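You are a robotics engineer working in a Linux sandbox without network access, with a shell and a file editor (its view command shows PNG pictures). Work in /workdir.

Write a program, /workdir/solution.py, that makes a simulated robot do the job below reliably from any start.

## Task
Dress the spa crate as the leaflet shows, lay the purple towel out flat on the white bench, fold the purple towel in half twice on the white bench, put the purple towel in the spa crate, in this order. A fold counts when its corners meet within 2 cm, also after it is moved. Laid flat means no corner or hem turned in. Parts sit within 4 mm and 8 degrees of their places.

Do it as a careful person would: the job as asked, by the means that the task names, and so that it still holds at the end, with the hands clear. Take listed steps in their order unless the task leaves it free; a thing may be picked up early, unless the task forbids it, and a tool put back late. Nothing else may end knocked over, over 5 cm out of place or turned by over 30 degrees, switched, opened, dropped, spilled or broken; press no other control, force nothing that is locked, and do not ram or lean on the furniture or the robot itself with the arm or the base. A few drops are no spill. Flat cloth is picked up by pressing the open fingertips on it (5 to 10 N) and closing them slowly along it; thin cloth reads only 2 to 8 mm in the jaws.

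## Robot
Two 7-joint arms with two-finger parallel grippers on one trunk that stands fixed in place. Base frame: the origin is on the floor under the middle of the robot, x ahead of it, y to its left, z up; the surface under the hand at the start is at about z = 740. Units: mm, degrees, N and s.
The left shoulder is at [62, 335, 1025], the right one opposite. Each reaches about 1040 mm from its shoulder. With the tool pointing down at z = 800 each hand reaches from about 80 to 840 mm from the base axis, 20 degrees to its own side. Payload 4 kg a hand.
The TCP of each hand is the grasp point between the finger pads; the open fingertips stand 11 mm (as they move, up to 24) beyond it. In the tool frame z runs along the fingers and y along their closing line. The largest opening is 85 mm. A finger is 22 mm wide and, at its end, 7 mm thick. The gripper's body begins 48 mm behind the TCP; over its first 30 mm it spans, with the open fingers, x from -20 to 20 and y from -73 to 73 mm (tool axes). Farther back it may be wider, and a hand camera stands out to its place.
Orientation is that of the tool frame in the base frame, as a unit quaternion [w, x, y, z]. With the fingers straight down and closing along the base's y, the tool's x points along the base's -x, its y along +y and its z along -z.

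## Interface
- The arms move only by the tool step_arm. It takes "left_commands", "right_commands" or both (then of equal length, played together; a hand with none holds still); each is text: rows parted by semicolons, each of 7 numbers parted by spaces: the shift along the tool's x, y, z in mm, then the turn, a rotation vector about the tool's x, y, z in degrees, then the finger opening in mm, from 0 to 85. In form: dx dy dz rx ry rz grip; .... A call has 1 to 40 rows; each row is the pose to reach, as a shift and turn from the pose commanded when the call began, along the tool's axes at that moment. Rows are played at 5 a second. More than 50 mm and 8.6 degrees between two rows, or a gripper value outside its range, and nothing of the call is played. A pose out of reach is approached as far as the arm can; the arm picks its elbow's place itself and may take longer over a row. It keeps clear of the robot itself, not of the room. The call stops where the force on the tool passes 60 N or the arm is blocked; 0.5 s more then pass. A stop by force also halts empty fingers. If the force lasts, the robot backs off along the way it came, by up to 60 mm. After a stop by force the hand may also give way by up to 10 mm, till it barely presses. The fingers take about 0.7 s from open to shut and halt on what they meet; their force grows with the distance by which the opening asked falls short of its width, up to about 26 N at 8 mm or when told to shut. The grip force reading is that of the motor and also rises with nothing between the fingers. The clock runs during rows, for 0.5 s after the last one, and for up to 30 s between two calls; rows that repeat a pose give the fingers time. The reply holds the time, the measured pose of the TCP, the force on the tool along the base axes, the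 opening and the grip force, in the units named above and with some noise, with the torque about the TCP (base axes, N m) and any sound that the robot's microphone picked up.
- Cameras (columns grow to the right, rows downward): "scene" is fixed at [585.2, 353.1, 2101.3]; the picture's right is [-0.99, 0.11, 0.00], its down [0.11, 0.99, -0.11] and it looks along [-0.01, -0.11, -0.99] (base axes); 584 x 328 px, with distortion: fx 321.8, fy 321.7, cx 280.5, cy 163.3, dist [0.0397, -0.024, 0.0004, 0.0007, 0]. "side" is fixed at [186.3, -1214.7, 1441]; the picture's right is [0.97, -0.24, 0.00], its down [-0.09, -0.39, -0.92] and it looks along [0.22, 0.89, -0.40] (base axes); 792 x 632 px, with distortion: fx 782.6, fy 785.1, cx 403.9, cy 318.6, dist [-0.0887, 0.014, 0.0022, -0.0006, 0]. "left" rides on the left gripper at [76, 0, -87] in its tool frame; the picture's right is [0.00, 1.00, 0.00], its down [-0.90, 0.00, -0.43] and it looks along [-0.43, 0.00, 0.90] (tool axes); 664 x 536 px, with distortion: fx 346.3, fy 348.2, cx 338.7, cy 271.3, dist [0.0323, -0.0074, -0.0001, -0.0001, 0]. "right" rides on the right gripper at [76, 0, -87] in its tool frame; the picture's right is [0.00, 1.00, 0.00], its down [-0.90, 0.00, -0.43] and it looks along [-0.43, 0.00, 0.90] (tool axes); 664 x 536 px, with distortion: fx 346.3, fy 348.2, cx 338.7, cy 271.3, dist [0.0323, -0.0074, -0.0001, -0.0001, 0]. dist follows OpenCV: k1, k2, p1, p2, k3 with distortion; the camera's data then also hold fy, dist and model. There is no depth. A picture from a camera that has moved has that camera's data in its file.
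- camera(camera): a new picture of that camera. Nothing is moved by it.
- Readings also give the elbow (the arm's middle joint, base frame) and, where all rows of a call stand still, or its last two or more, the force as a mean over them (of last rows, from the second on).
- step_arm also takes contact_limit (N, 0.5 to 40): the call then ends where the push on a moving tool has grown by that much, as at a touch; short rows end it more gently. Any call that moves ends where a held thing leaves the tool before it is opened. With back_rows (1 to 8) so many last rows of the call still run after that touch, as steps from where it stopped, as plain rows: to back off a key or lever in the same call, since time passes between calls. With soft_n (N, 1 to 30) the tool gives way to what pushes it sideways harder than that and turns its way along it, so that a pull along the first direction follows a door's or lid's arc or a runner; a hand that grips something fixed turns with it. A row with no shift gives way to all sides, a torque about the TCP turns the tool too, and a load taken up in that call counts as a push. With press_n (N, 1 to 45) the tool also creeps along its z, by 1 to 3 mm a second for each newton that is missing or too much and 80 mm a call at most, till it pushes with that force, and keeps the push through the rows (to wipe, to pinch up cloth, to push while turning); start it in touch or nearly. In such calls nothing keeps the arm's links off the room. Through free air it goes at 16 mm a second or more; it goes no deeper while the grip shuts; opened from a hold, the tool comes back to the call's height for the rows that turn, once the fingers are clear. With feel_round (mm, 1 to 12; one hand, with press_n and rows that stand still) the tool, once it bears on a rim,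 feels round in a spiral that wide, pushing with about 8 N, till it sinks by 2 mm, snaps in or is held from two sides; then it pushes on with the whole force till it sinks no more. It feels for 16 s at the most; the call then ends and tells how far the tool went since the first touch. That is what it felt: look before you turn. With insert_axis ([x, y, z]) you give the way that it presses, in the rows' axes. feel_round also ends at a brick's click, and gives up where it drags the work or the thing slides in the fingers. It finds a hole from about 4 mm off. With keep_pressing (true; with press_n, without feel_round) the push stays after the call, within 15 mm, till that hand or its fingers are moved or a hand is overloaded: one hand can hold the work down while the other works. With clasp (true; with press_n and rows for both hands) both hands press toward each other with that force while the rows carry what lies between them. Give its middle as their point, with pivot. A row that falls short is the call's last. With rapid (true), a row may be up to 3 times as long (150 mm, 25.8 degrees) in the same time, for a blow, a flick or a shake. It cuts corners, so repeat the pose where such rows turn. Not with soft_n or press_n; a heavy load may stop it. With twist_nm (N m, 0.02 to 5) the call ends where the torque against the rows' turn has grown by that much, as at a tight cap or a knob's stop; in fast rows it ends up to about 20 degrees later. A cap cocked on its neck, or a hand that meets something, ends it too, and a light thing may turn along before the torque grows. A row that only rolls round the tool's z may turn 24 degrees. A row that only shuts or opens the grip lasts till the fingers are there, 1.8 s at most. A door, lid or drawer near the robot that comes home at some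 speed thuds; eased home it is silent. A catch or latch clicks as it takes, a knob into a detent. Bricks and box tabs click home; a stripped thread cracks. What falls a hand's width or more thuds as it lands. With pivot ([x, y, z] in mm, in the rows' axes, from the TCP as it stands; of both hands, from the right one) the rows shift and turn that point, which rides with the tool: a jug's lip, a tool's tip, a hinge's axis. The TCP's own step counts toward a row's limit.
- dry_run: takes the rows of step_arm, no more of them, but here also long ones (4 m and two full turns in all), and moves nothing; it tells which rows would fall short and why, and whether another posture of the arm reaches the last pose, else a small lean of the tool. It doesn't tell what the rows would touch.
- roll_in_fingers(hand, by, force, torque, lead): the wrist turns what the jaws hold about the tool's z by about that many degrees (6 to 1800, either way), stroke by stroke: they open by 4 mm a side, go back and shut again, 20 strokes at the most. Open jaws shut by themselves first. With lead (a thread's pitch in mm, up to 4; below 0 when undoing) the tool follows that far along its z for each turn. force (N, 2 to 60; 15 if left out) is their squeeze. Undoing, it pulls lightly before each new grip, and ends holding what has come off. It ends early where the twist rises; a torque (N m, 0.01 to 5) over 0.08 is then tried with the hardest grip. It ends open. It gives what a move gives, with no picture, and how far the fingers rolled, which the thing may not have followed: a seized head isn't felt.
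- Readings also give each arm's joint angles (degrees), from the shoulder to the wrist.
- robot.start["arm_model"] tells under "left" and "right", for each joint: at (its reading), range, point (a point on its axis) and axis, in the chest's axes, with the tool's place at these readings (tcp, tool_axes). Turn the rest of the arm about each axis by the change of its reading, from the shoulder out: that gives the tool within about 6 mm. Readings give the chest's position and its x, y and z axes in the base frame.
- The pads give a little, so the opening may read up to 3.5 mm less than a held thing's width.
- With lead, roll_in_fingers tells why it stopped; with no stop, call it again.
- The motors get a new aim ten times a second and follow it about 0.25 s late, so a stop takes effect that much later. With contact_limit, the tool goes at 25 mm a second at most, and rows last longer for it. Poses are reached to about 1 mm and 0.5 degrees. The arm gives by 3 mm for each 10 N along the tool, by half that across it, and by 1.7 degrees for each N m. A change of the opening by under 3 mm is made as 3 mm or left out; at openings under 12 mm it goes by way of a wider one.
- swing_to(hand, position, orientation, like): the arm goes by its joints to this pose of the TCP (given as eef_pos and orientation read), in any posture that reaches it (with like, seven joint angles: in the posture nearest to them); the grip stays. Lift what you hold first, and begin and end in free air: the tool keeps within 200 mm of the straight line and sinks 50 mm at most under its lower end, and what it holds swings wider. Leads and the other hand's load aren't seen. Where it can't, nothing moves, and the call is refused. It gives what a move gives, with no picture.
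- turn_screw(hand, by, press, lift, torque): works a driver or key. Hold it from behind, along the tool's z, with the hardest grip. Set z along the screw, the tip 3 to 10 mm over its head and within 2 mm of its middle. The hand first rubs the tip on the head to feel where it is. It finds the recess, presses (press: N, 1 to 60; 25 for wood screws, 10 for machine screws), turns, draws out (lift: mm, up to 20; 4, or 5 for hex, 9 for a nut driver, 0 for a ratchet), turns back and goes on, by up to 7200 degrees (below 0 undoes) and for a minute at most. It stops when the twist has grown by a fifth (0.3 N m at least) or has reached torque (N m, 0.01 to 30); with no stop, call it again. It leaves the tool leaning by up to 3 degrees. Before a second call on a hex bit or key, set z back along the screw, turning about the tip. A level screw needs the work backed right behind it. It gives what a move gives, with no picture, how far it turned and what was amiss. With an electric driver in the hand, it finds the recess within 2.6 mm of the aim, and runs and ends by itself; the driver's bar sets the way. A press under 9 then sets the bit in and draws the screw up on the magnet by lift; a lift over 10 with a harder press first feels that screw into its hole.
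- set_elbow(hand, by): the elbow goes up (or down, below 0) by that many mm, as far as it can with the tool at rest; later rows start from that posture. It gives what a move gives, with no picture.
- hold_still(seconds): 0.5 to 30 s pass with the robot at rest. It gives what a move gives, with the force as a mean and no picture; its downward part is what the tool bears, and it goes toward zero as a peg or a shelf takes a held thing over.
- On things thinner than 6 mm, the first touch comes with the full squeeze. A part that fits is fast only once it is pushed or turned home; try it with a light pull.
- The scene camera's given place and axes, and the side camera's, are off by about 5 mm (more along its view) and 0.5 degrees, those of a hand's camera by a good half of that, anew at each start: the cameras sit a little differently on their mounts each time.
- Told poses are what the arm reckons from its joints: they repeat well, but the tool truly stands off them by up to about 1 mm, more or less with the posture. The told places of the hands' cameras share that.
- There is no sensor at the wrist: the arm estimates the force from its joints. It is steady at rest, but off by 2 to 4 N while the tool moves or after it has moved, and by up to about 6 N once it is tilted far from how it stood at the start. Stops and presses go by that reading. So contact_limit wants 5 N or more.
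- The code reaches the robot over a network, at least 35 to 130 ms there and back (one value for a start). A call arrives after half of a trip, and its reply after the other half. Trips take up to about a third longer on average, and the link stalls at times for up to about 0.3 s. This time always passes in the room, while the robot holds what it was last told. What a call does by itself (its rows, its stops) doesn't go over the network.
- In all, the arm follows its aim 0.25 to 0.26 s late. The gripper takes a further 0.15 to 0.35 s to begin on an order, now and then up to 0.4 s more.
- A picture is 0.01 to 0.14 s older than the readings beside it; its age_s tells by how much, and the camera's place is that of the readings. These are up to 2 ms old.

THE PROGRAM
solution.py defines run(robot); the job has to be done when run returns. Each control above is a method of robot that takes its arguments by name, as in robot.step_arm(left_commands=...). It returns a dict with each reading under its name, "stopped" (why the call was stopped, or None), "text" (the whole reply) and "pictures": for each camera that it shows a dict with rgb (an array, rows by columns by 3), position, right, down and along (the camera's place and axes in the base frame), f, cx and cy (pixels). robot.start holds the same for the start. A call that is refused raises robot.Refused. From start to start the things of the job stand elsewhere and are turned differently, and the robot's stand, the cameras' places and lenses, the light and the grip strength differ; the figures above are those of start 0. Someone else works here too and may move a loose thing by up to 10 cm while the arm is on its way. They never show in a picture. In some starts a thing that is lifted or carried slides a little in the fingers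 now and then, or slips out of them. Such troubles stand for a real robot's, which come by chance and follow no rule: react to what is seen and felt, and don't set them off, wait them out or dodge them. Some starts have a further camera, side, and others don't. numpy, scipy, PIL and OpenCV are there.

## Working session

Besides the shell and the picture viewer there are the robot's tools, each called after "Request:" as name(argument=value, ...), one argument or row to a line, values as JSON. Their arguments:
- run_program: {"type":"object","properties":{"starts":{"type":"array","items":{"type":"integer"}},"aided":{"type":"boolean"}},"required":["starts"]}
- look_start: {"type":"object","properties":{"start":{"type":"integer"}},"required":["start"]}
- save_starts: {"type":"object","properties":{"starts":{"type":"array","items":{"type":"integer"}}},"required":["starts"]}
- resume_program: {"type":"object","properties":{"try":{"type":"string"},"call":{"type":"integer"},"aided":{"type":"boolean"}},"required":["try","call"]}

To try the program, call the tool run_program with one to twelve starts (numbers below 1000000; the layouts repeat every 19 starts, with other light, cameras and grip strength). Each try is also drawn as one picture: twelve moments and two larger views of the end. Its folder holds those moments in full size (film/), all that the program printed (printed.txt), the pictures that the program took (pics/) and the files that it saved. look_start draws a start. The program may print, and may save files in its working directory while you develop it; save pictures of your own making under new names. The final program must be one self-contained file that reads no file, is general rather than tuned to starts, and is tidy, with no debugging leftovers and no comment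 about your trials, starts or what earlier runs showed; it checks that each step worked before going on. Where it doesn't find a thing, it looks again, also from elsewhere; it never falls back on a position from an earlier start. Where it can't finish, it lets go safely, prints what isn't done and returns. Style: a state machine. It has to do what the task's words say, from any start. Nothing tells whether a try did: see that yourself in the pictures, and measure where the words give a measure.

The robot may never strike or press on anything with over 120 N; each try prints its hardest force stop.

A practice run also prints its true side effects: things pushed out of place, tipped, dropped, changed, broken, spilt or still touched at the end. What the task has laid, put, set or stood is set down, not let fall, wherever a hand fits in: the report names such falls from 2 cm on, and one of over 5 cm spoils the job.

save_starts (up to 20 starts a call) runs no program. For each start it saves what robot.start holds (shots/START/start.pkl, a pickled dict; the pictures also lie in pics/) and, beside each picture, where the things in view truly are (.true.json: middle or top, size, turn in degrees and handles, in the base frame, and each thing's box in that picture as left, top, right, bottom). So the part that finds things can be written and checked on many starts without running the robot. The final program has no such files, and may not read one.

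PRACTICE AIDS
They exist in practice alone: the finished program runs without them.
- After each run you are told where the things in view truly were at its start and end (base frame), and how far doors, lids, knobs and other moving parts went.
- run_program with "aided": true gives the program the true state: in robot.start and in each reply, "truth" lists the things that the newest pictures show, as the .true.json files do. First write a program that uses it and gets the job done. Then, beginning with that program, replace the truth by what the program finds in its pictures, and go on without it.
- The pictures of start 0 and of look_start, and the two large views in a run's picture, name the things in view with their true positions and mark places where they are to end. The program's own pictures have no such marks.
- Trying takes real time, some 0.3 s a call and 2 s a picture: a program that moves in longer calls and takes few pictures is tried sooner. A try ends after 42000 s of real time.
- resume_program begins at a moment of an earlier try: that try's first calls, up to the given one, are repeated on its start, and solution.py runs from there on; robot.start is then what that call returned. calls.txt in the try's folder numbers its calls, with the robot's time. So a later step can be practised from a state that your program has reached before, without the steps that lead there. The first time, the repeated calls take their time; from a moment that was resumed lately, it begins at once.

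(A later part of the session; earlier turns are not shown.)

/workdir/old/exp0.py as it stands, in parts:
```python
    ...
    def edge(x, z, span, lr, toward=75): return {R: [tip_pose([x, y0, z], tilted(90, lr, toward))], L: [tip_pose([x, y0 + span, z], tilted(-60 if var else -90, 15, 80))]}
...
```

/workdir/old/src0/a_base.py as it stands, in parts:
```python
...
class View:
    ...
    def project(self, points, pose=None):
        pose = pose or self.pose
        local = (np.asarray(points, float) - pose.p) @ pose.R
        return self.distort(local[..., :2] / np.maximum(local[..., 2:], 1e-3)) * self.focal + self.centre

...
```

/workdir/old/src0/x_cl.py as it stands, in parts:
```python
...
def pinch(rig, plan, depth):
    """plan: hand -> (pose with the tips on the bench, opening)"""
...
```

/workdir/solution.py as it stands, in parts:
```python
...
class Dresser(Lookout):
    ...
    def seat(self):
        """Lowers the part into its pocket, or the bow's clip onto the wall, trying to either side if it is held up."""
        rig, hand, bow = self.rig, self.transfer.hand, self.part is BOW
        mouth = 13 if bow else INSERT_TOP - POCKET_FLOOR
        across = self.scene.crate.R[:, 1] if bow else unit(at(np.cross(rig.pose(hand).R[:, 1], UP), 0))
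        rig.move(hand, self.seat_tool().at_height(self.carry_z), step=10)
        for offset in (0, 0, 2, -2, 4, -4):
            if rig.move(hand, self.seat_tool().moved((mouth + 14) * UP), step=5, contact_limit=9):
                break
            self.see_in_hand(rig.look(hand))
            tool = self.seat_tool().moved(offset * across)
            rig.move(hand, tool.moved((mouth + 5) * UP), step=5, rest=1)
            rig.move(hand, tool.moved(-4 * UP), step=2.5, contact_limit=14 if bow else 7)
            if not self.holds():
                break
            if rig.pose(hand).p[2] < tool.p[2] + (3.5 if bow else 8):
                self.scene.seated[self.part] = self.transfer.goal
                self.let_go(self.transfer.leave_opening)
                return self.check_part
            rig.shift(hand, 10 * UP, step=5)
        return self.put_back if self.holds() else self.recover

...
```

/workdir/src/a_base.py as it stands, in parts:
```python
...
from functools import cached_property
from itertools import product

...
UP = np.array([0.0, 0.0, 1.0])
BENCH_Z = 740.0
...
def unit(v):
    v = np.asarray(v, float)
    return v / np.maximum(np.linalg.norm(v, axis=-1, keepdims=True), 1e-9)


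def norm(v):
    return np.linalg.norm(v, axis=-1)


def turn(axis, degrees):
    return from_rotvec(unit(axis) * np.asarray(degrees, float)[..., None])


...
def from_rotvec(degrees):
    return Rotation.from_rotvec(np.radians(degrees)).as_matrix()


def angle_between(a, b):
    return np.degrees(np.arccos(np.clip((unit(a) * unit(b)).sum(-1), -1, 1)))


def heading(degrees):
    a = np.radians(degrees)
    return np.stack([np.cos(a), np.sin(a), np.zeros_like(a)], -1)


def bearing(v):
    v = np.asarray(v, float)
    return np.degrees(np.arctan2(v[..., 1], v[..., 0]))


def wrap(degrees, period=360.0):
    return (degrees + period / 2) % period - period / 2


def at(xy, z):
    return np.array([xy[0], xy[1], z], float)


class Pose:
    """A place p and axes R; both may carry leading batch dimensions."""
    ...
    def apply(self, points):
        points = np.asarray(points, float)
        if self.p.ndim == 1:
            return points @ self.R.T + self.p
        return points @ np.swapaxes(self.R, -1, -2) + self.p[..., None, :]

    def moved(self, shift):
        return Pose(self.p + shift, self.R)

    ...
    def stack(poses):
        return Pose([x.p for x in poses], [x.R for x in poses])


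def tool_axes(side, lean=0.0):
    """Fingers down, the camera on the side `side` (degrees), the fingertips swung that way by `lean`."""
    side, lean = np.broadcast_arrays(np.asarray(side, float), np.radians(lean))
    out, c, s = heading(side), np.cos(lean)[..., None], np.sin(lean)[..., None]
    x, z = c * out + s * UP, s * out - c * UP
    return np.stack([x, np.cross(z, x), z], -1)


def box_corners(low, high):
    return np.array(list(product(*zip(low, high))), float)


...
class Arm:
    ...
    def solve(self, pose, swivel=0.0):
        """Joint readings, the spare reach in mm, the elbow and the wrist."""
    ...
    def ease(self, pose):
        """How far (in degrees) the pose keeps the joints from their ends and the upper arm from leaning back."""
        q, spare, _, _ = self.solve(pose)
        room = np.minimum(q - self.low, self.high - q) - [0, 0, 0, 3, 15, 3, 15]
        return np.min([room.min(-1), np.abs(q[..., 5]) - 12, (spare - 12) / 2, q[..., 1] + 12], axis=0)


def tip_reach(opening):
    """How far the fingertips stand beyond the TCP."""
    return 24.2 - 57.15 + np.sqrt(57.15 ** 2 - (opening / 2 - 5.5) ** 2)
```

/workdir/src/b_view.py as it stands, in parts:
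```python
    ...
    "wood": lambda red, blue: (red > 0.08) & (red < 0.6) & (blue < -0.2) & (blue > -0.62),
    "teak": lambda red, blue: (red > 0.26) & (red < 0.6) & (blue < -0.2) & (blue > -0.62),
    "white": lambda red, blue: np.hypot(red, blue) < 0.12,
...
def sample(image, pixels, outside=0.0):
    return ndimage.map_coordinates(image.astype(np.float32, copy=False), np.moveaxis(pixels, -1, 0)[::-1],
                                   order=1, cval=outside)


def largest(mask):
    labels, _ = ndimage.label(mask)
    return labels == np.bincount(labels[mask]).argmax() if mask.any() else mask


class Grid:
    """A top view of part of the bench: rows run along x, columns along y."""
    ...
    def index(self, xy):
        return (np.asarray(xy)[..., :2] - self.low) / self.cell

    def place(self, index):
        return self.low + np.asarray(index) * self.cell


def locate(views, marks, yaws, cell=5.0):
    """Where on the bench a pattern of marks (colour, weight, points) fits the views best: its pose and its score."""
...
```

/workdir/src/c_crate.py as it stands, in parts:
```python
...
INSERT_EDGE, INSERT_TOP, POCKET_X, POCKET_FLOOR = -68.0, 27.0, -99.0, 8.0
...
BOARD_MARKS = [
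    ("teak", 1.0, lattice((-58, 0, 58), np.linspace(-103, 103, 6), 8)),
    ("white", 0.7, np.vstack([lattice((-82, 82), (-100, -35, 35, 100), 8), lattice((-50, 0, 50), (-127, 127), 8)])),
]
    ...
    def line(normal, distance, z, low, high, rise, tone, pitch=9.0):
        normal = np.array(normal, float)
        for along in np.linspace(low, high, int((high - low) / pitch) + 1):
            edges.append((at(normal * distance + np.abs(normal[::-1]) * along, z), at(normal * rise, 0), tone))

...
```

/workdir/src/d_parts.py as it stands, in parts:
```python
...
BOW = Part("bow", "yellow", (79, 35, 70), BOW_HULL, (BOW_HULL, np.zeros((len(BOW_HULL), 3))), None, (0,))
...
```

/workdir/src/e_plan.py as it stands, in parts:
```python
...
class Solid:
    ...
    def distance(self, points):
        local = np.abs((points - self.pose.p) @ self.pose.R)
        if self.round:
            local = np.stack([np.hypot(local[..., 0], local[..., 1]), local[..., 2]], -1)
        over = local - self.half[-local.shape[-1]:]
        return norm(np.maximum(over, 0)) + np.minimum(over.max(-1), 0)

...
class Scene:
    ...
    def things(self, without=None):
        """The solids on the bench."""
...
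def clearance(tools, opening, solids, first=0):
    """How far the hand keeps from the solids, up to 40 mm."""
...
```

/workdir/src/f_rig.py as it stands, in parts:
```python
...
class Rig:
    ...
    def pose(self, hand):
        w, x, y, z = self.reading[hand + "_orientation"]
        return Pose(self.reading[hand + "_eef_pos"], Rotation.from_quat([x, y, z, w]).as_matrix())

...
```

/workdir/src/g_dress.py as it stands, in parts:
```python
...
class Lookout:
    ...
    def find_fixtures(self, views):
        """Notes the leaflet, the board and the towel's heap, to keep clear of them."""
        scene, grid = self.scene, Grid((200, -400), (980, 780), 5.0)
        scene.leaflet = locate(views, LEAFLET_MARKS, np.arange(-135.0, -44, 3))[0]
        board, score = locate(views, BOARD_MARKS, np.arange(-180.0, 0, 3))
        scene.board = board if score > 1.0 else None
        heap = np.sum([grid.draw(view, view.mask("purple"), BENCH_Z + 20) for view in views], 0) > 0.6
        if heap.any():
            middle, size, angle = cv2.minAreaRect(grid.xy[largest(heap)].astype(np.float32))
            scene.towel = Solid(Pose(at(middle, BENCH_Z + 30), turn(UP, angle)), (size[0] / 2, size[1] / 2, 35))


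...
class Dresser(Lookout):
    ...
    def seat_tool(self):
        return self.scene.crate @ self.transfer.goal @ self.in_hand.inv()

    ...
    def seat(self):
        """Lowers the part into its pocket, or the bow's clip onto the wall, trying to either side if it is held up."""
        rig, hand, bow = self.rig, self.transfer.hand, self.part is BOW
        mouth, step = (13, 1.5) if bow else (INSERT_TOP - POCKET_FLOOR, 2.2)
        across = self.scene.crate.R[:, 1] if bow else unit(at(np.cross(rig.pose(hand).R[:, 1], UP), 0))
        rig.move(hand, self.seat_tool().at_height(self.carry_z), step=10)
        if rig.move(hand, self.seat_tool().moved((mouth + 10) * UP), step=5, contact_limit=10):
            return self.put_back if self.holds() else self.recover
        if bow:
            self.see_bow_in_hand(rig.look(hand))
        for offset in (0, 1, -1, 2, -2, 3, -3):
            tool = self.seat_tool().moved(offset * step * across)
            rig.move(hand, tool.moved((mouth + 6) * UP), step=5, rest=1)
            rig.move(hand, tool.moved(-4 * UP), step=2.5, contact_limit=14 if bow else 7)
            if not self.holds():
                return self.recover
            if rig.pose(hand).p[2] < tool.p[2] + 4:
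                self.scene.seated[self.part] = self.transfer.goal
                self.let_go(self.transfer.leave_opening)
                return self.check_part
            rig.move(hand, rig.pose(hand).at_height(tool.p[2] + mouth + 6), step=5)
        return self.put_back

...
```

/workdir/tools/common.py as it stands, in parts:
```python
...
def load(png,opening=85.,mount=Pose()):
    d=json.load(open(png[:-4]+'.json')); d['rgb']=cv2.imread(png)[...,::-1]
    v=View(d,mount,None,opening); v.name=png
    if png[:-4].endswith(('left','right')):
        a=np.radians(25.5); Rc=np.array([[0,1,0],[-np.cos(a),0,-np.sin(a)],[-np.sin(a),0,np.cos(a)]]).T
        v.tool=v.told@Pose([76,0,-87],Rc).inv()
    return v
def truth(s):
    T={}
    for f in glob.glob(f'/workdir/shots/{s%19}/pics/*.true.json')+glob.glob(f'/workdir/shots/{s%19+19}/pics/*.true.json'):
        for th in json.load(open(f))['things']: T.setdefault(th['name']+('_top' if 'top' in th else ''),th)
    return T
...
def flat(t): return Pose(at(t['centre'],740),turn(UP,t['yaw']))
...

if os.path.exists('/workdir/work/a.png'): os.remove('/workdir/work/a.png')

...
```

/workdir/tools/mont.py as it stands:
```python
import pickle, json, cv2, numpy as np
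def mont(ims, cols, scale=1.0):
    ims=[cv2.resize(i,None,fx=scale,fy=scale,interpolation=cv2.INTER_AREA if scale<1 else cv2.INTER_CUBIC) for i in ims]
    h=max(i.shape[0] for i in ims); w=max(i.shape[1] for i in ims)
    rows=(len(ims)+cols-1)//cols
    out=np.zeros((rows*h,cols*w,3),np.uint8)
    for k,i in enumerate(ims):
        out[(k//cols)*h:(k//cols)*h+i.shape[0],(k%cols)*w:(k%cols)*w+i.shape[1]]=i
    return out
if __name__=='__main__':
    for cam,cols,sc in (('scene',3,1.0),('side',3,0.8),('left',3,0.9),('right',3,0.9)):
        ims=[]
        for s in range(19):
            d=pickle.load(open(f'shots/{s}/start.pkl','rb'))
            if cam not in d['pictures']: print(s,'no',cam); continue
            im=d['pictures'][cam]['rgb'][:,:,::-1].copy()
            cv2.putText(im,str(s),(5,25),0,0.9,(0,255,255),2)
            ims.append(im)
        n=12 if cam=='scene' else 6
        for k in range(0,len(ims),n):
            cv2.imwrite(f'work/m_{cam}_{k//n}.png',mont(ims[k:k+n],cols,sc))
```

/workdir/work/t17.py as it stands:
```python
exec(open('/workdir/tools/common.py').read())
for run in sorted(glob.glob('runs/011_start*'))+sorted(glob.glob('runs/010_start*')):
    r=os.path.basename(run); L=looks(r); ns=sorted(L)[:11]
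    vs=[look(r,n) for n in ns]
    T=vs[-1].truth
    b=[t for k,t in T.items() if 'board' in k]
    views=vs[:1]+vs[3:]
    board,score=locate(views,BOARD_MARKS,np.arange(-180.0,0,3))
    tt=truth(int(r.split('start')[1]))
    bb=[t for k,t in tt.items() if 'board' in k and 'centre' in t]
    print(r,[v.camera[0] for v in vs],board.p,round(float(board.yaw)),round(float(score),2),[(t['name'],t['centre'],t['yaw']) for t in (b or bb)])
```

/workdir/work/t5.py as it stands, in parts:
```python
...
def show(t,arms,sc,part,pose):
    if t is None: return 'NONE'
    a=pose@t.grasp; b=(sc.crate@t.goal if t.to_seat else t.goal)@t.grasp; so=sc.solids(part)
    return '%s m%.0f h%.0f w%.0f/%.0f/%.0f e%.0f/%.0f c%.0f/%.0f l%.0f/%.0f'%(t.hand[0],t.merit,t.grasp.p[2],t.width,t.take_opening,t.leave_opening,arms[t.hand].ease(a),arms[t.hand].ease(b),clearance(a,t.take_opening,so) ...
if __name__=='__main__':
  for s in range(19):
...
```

```bash
cd /workdir; python3 - <<'E'
import re
p='src/b_view.py'; s=open(p).read()
s=s.replace('"teak": lambda red, blue: (red > 0.26) & (red < 0.6) & (blue < -0.2) & (blue > -0.62),','"teak": lambda red, blue: (red > 0.185) & (red < 0.6) & (blue < -0.17) & (blue > -0.62),')
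open(p,'w').write(s)
p='src/g_dress.py'; s=open(p).read()
s=s.replace('''        board, score = locate(views, BOARD_MARKS, np.arange(-180.0, 0, 3))
        scene.board = board if score > 1.0 else None
''','''        scene.board = locate(views, BOARD_MARKS, np.arange(-180.0, 0, 3))[0]
''')
s=s.replace('''        mouth, step = (13, 1.5) if bow else (INSERT_TOP - POCKET_FLOOR, 2.2)
        across = self.scene.crate.R[:, 1] if bow else unit(at(np.cross(rig.pose(hand).R[:, 1], UP), 0))
''','''        mouth = 13 if bow else INSERT_TOP - POCKET_FLOOR
        if bow:
            offsets = np.outer((0, 1, -1, 2, -2, 3, -3), 1.5 * self.scene.crate.R[:, 1])
        else:
            ways = heading(bearing(rig.pose(hand).R[:, 1]) + np.array([0, 90, 270, 0, 180, 90, 270]))
            offsets = np.array([0, 2.3, 2.3, 2.5, 2.5, 4.6, 4.6])[:, None] * ways
''')
s=s.replace('''        for offset in (0, 1, -1, 2, -2, 3, -3):
            tool = self.seat_tool().moved(offset * step * across)
''','''        for offset in offsets:
            tool = self.seat_tool().moved(offset)
''')
open(p,'w').write(s)
E
python3 work/t17.py | cut -c1-12,68-200 | head -12; python3 - <<'E'
exec(open('/workdir/tools/common.py').read())
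for s in range(19):
    T=truth(s); C=flat(T['spa crate']); t=T['purple towel']
    k=C.apply(box_corners((-135,-131,0),(135,131,0)))
    print(s,C.p[:2],round(float(C.yaw)),'top corner',k[k[:,1].argmax(),:2].round(),'bow',(C@BOW.seat()).p[:2].round(),'towel',np.array(t['own_corners']).astype(int).tolist())
E
```

```text
011_start10  [ 585. -180.  740.] -90 1.51 [('spa goods board', [583.0, -180.0, 753.0], -90.0)]
011_start11  [ 575. -175.  740.] -93 1.47 [('spa goods board', [578.0, -179.0, 753.0], -93.0)]
011_start12  [ 505. -190.  740.] -69 1.49 [('spa goods board', [504.0, -195.0, 753.0], -71.0)]
011_start13  [ 630. -170.  740.] -93 1.66 [('spa goods board', [628.0, -170.0, 753.0], -93.0)]
011_start15  [ 600. -160.  740.] -96 1.42 [('spa goods board', [601.0, -163.0, 753.0], -93.0)]
011_start16  [ 520. -145.  740.] -78 1.48 [('spa goods board', [519.0, -147.0, 753.0], -77.0)]
011_start18  [ 475. -120.  740.] -84 1.55 [('spa goods board', [477.0, -121.0, 753.0], -83.0)]
011_start4 [[ 640. -185.  740.] -93 1.66 [('spa goods board', [638.0, -187.0, 753.0], -91.0)]
011_start6 [[ 655. -160.  740.] -87 1.55 [('spa goods board', [662.0, -163.0, 753.0], -87.0)]
011_start7 [[ 545. -200.  740.] -87 1.49 [('spa goods board', [541.0, -202.0, 753.0], -84.0)]
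011_start8 [[ 585. -205.  740.] -99 1.53 [('spa goods board', [583.0, -204.0, 753.0], -99.0)]
011_start9 [[ 585. -165.  740.] -93 1.5 [('spa goods board', [588.0, -163.0, 753.0], -91.0)]
0 [465. 143.] 110 top corner [542. 315.] bow [551. 281.] towel [[469, 380, 745], [573, 347, 745], [685, 324, 746], [488, 408, 794]]
1 [498.  94.] 95 top corner [617. 240.] bow [617. 205.] towel [[485, 409, 745], [581, 363, 746], [748, 367, 748], [516, 456, 783]]
2 [526. 110.] -108 top corner [443. 279.] bow [373.  54.] towel [[516, 322, 746], [622, 302, 744], [748, 299, 747], [550, 383, 792]]
3 [651.  79.] 90 top corner [520. 214.] bow [779. 179.] towel [[519, 386, 745], [604, 336, 744], [734, 266, 743], [549, 428, 800]]
4 [501.  67.] -89 top corner [630. 204.] bow [375. -35.] towel [[510, 312, 746], [622, 290, 743], [737, 286, 746], [544, 382, 783]]
5 [538.  99.] -170 top corner [648. 251.] bow [417. 208.] towel [[434, 364, 745], [543, 347, 746], [653, 344, 746], [454, 388, 809]]
6 [567.  72.] 86 top corner [446. 216.] bow [702. 163.] towel [[499, 402, 745], [607, 373, 747], [726, 360, 747], [523, 429, 789]]
7 [532. 115.] 174 top corner [411. 259.] bow [446. 253.] towel [[529, 401, 746], [618, 362, 745], [731, 318, 744], [563, 440, 800]]
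8 [499.  97.] -168 top corner [604. 253.] bow [375. 201.] towel [[511, 452, 743], [581, 376, 747], [682, 303, 743], [550, 483, 803]]
9 [583. 104.] -162 top corner [671. 270.] bow [448. 195.] towel [[518, 379, 745], [625, 362, 745], [746, 364, 743], [544, 397, 800]]
10 [634.  65.] 102 top corner [734. 224.] bow [738. 189.] towel [[528, 359, 746], [640, 362, 745], [761, 372, 746], [538, 406, 779]]
11 [596. 105.] -180 top corner [731. 236.] bow [496. 233.] towel [[521, 425, 746], [608, 371, 747], [755, 327, 747], [558, 469, 798]]
12 [474. 116.] 59 top corner [431. 299.] bow [635. 136.] towel [[527, 391, 743], [626, 349, 743], [750, 329, 748], [553, 424, 796]]
13 [438. 106.] 150 top corner [387. 287.] bow [415. 267.] towel [[538, 374, 746], [651, 383, 744], [772, 407, 747], [551, 434, 776]]
14 [576. 109.] -113 top corner [508. 284.] bow [419.  67.] towel [[448, 383, 745], [545, 341, 745], [692, 325, 743], [469, 436, 799]]
15 [540. 124.] 170 top corner [430. 276.] bow [464. 267.] towel [[495, 362, 745], [597, 324, 745], [706, 294, 748], [519, 389, 801]]
16 [514. 129.] 161 top corner [429. 297.] bow [461. 283.] towel [[442, 392, 745], [537, 350, 744], [675, 315, 749], [462, 440, 803]]
17 [592.  72.] 89 top corner [463. 209.] bow [722. 170.] towel [[490, 392, 745], [599, 368, 745], [707, 364, 747], [517, 434, 781]]
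18 [646. 136.] 0 top corner [511. 267.] bow [746.   8.] towel [[486, 412, 745], [587, 375, 744], [684, 346, 746], [519, 468, 790]]
```

```bash
cd /workdir; cat > src/e_towel.py <<'E'


# ---------------------------------------------------------------- the towel as it shows

LONG, SHORT = 418.0, 273.0
DIAGONAL = np.hypot(LONG, SHORT)
CLOTH_Z = BENCH_Z + 3


@dataclass
class Tip:
    """A corner of an outline: its place, the ways in which the outline leaves it, and how much of its point is missing."""
    place: np.ndarray
    arms: np.ndarray
    blunt: float

    @property
    def angle(self):
        return angle_between(*self.arms)

    @property
    def inward(self):
        return unit(self.arms.sum(0))

    @property
    def flaw(self):
        """Below 1 for the clean right angle of a corner that lies flat."""
        return max(abs(self.angle - 90) / 20, self.blunt / 7)

    def arm(self, way):
        return self.arms[np.argmax(self.arms @ way)]


class Outline:
    """What all the views agree on of the towel's outline at a height."""

    def __init__(self, views, z=CLOTH_Z):
        self.area, self.tips, self.whole = 0.0, [], False
        coarse = Grid((150, -450), (1000, 820), 5.0)
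        mask, _ = self.draw(coarse, views, z)
        if mask.sum() < 20:
            return
        grid = Grid(coarse.xy[mask].min(0) - 20, coarse.xy[mask].max(0) + 20, 1.0)
        mask, seen = self.draw(grid, views, z)
        rim = max(cv2.findContours(mask.astype(np.uint8), cv2.RETR_EXTERNAL, cv2.CHAIN_APPROX_NONE)[0], key=len)[:, 0, ::-1]
        length = np.cumsum(norm(rim - np.roll(rim, 1, 0)))
        marks = np.arange(0.0, length[-1])
        cut = np.interp(marks, length, ndimage.binary_dilation(~seen, iterations=4)[tuple(rim.T)]) > 0
        rim = grid.place(np.stack([np.interp(marks, length, column) for column in rim.T], -1))
        self.rim = np.column_stack([rim, np.full(len(rim), BENCH_Z)])
        self.area, self.middle, self.whole = float(mask.sum()), at(grid.xy[mask].mean(0), BENCH_Z), cut.mean() < 0.004
        ahead, behind = (np.roll(self.rim, k, 0) - self.rim for k in (-28, 28))
        angle = angle_between(ahead, behind)
        angle[sample(mask, grid.index(self.rim + (ahead + behind) / 4)[:, ::-1]) < 0.5] = 180
        sharpest = (angle < 135) & (angle == ndimage.minimum_filter1d(angle, 45, mode="wrap"))
        sharpest &= ~ndimage.maximum_filter1d(cut, 50, mode="wrap")
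        self.tips = [self.tip_at(k) for k in np.flatnonzero(sharpest & ~np.roll(sharpest, 1))]

    @staticmethod
    def draw(grid, views, z):
        shown = np.array([grid.draw(view, ~view.hidden, z) > 0.9 for view in views])
        purple = np.array([grid.draw(view, view.mask("purple"), z) > 0.5 for view in views])
        return largest(ndimage.binary_opening((purple | ~shown).all(0) & shown.any(0))), shown.any(0)

    def tip_at(self, index):
        middles, arms = [], []
        for side in (1, -1):
            points = self.rim[(index + side * np.arange(7, 40)) % len(self.rim)]
            way = np.linalg.svd(points - points.mean(0))[2][0]
            middles.append(points.mean(0))
            arms.append(way * np.sign(way @ (points[-1] - points[0])))
        along = np.linalg.lstsq(np.array([arms[0], -arms[1]]).T, middles[1] - middles[0], rcond=None)[0][0]
        point = middles[0] + along * arms[0]
        blunt = norm(self.rim - point).min()
        return Tip(point if blunt < 4 else self.rim[index], np.array(arms), blunt)

    def tip_near(self, place, within):
        tip = min(self.tips, key=lambda tip: norm((tip.place - place)[:2]), default=None)
        return tip if tip and norm((tip.place - place)[:2]) < within else None

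    @cached_property
    def box(self):
        """The smallest box round it: its frame, with y along the longer side and x away from the robot, and its size."""
        middle, size, angle = cv2.minAreaRect(self.rim[:, :2].astype(np.float32))
        return Pose(at(middle, BENCH_Z), turn(UP, wrap(angle + 90 * (size[0] > size[1]), 180))), np.sort(size)

    def corners(self):
        """The tips in the box's corners: near right, near left, far right, far left; None if one is missing."""
        frame, size = self.box
        tips = [self.tip_near(frame.apply(at(np.multiply(way, size) / 2, 0)), 60) for way in product((-1, 1), (-1, 1))]
        return tips if all(tips) else None

    def is_flat(self):
        """Whether the whole towel shows, with four clean corners."""
        tips = self.corners()
        if not tips or self.area < 0.965 * LONG * SHORT or max(tip.flaw for tip in tips) > 1:
            return False
        sides = [(0, 1, LONG), (2, 3, LONG), (0, 2, SHORT), (1, 3, SHORT)]
        return all(norm(tips[i].place - tips[j].place) > 0.96 * length for i, j, length in sides)

    def long_edge(self):
        """The two tips most likely to be the ends of a long hem, and the doubt about them (below 2: little)."""
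        best = (None, np.inf)
        for pair in combinations(self.tips, 2):
            way = pair[1].place - pair[0].place
            ends = sorted(min(max(tip.flaw, angle_between(tip.arm(side * way), side * way) / 16), 2.2 + (tip.angle > 100))
                          for tip, side in zip(pair, (1, -1)))
            doubt = ends[0] + 0.4 * ends[1] + max(norm(way) - LONG - 6, (LONG - norm(way)) / 2.5, 0) / 12
            best = min(best, (pair, doubt), key=lambda option: option[1])
        return best


def lowest_point(views, top):
    """The lowest part of a towel that hangs from a point, as far as all the views agree on it; None if they don't."""
    reach = np.arange(-110.0, 111, 4)
    points = top + np.stack(np.meshgrid(reach, reach, np.arange(-540.0, -60, 4)), -1).reshape(-1, 3)
    if len(views) == 1:
        points = points[np.abs((points - top) @ unit(at(top - views[0].pose.p, 0))) < 6]
    for view in views:
        points = points[sample(ndimage.binary_opening(view.mask("purple"), iterations=2), view.project(points)) > 0.5]
    if len(points) < 30:
        return None
    lowest = points[points[:, 2].argmin()]
    near = points[(points[:, 2] < lowest[2] + 22) & (norm(points - lowest) < 40)]
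    return at(near.mean(0), lowest[2])


# ---------------------------------------------------------------- handling cloth

def finger_pose(point, axes, opening=0.0):
    """The tool's pose with the middle of the fingertips over the point and their lowest edge at its height."""
    drop = 11 * np.abs(axes[..., 2, 0]) + (opening / 2 + 5) * np.abs(axes[..., 2, 1])
    return Pose(point + drop[..., None] * UP - tip_reach(opening) * axes[..., 2], axes)


def cloth_axes(side, lean, swing):
    """As tool_axes; then the fingertips are swung along a level vector, by its length in degrees."""
    return from_rotvec(np.cross(swing, UP)) @ tool_axes(side, lean)


def comfort(arm, tools, opening, solids):
    """Zero for poses that the arm reaches with ease and with room to spare, else less."""
    room = clearance(tools, opening, solids)
    return 2 * np.minimum(arm.ease(tools) - 16, 0) + 1.5 * np.minimum(room - 14, 0) + 10 * np.minimum(room - 4, 0)


def carry_pose(arm, solids, point, side, swing=0 * UP, opening=0.0, like=None):
    """The pose that holds cloth at a point, leaning no more than reach and room ask for, and its merit."""
    lean, roll = np.array(list(product(np.arange(-30.0, 66, 5), np.arange(-30.0, 31, 5)))).T
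    axes = cloth_axes(side, lean, swing + roll[:, None] * heading(side + 90))
    tools = finger_pose(point, axes)
    merit = comfort(arm, tools, opening, solids) - 0.12 * np.abs(lean) - 0.2 * np.abs(roll)
    if like:
        merit -= 0.1 * angle_between(axes[..., 2], like.R[:, 2])
    return tools[merit.argmax()], merit.max()


@dataclass
class Pinch:
    """One finger presses on the spot; the other comes in from outside the cloth's edge."""
    spot: np.ndarray
    outward: np.ndarray
    opening: float
    side: float
    axes: np.ndarray
    merit: float

    def tool(self, opening):
        return finger_pose(self.spot + self.outward * opening / 2, self.axes, opening)


def plan_pinch(arm, solids, spot, outward, opening, roll=0.0, turns=(0,), later=()):
    """The best pinch, given the places (point, outward way) to which it will be carried."""
    options = []
    for twist, flank in product(turns, (90, -90)):
        way, leans = turn(UP, twist) @ outward, np.arange(-25.0, 51, 5)
        side = bearing(way) + flank
        axes = cloth_axes(side, leans, -roll * way)
        tools = finger_pose(spot + way * opening / 2, axes, opening)
        merit = np.minimum(comfort(arm, tools, opening, solids), comfort(arm, tools.moved(70 * UP), opening, solids))
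        merit -= 0.25 * np.abs(leans) + 0.3 * abs(twist) + 0.02 * np.abs(arm.solve(tools)[0][:, 6])
        for point, onward in later:
            pose, worth = carry_pose(arm, solids, point, bearing(onward) + flank)
            wrist = arm.solve(tools)[0][:, 6] + wrap(bearing(onward) - bearing(way)) * arm.sign[6] * -1
            merit += 0.5 * worth - np.maximum(np.abs(wrist) - 150, 0)
        options.append(Pinch(spot, way, opening, side, axes[merit.argmax()], merit.max()))
    return max(options, key=lambda pinch: pinch.merit)


def lay_path(depth):
    """How far behind their last place and how high the hands pass as they trail a hanging cloth out on the bench."""
    return np.array([(depth + 95, depth + 25), (depth + 25, depth - 15), (depth - 35, depth - 50), (45, 30), (0, 5)])


def plan_lay(scene, arms, hem):
    """Where to lay a cloth down: a frame with its y along the held line (to the left hand) and its x into the cloth.

    The hem is given by its corners, as (depth, along) from the middle of the held line."""
    hem = np.vstack([np.linspace(a, b, 5)[:-1] for a, b in zip(hem, np.roll(hem, -1, 0))])
    (depth, along), half = hem.T, np.abs(hem[:, 1]).max()
    x, y, yaw = np.array(list(product(np.arange(235.0, 520, 12), np.arange(430.0, 650, 8), np.arange(-60.0, 31, 6)))).T
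    frames = Pose(np.stack([x, y, np.full(len(x), BENCH_Z)], -1), turn(UP, yaw))
    path = lay_path(depth.max())
    shapes = [np.stack([back + np.maximum(depth - height, 0), along, np.maximum(height - depth, 0)], -1)
              for back, height in path[[1, 2, 4]]]
    cloth = frames.apply(np.vstack(shapes))
    lying = cloth[:, np.vstack(shapes)[:, 2] < 10]
    margin = np.minimum(lying[..., 0] - 222, 784 - lying[..., 1]).min(1)
    frames, cloth, margin, yaw = frames[margin > 0], cloth[margin > 0], margin[margin > 0], yaw[margin > 0]
    right_hand = frames.apply([(back, -half + 20 - 0.55 * up, up) for back in (0, depth[along.argmin() == along].max(initial=0))
                               for up in (80, 130)])
    hands = frames.apply([(path[0, 0], side * half, path[0, 1] + up) for side in (-1, 1) for up in (0, 100)])
    room = np.min([np.minimum(np.minimum(solid.distance(cloth).min(1) - 12, solid.distance(right_hand).min(1) - 40),
                              solid.distance(hands).min(1) - 60) for solid in scene.things()], axis=0)
    reach = norm((hands[:, 0] - arms["right"].shoulder)[:, :2])
    merit = np.minimum(np.minimum(room, 1.5 * margin), 0.3 * np.minimum(room, 1.5 * margin) + 17).clip(None, 32)
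    merit -= 0.15 * np.maximum(reach - 870, 0) + 0.01 * reach + 0.12 * np.abs(yaw)
    return frames[merit.argmax()]
E
sed -i 's/from itertools import product/from itertools import combinations, product/' src/a_base.py
cat > work/u1.py <<'E'
exec(open('/workdir/tools/common.py').read())
def draw(o,views,z=743.,G=Grid((150,230),(850,830),1.5)):
    im=np.zeros(G.xy.shape[:2]+(3,),np.float32); n=np.zeros(G.xy.shape[:2]+(1,))
    for v in views[-1:]:
        im=np.dstack([G.draw(v,v.rgb[...,k],z) for k in (2,1,0)])
    im=np.ascontiguousarray(im.astype(np.uint8))
    P=lambda p:tuple(int(round(c)) for c in G.index(p)[::-1])
    if o.area:
        for p in o.rim[::2]: cv2.circle(im,P(p),0,(0,255,255),1)
        for t in o.tips:
            for a in t.arms: cv2.line(im,P(t.place),P(t.place+30*a),(0,255,0),1)
            cv2.putText(im,'%.0f/%.0f'%(t.angle,t.blunt),P(t.place-12*t.inward),0,0.4,(0,0,0),1)
        pair,d=o.long_edge()
        if pair: cv2.line(im,P(pair[0].place),P(pair[1].place),(0,0,255),1)
        cv2.putText(im,'a%.3f w%d f%d d%.1f'%(o.area/LONG/SHORT,o.whole,o.is_flat(),d),(3,im.shape[0]-6),0,0.5,(255,255,255),1)
    return im
if __name__=='__main__':
  ims=[]
  for f in ['009_start13/pics/006_left','009_start13/pics/044_right','009_start13/pics/072_left','009_start13/pics/089_left','009_start13/pics/100_left']+[g[5:-4] for s in (0,3,6,8,15) for g in sorted(glob.glob('runs/009_start%d/pics/0[4-9]*_left.png'%s))[-1:]]:
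    v=load('runs/'+f+'.png'); t=time.time(); o=Outline([v]); print(f,time.time()-t)
    ims.append(draw(o,[v]))
  cv2.imwrite('work/a.png',mont(ims,4,1))
E
python3 work/u1.py
```

```text
009_start13/pics/006_left 0.07724118232727051
009_start13/pics/044_right 0.10107016563415527
009_start13/pics/072_left 0.14487075805664062
009_start13/pics/089_left 0.12049746513366699
009_start13/pics/100_left 0.08666229248046875
009_start0/pics/078_left 0.1024010181427002
009_start3/pics/072_left 0.08073902130126953
009_start6/pics/073_left 0.09990978240966797
009_start8/pics/074_left 0.07800436019897461
009_start15/pics/078_left 0.09158968925476074
```

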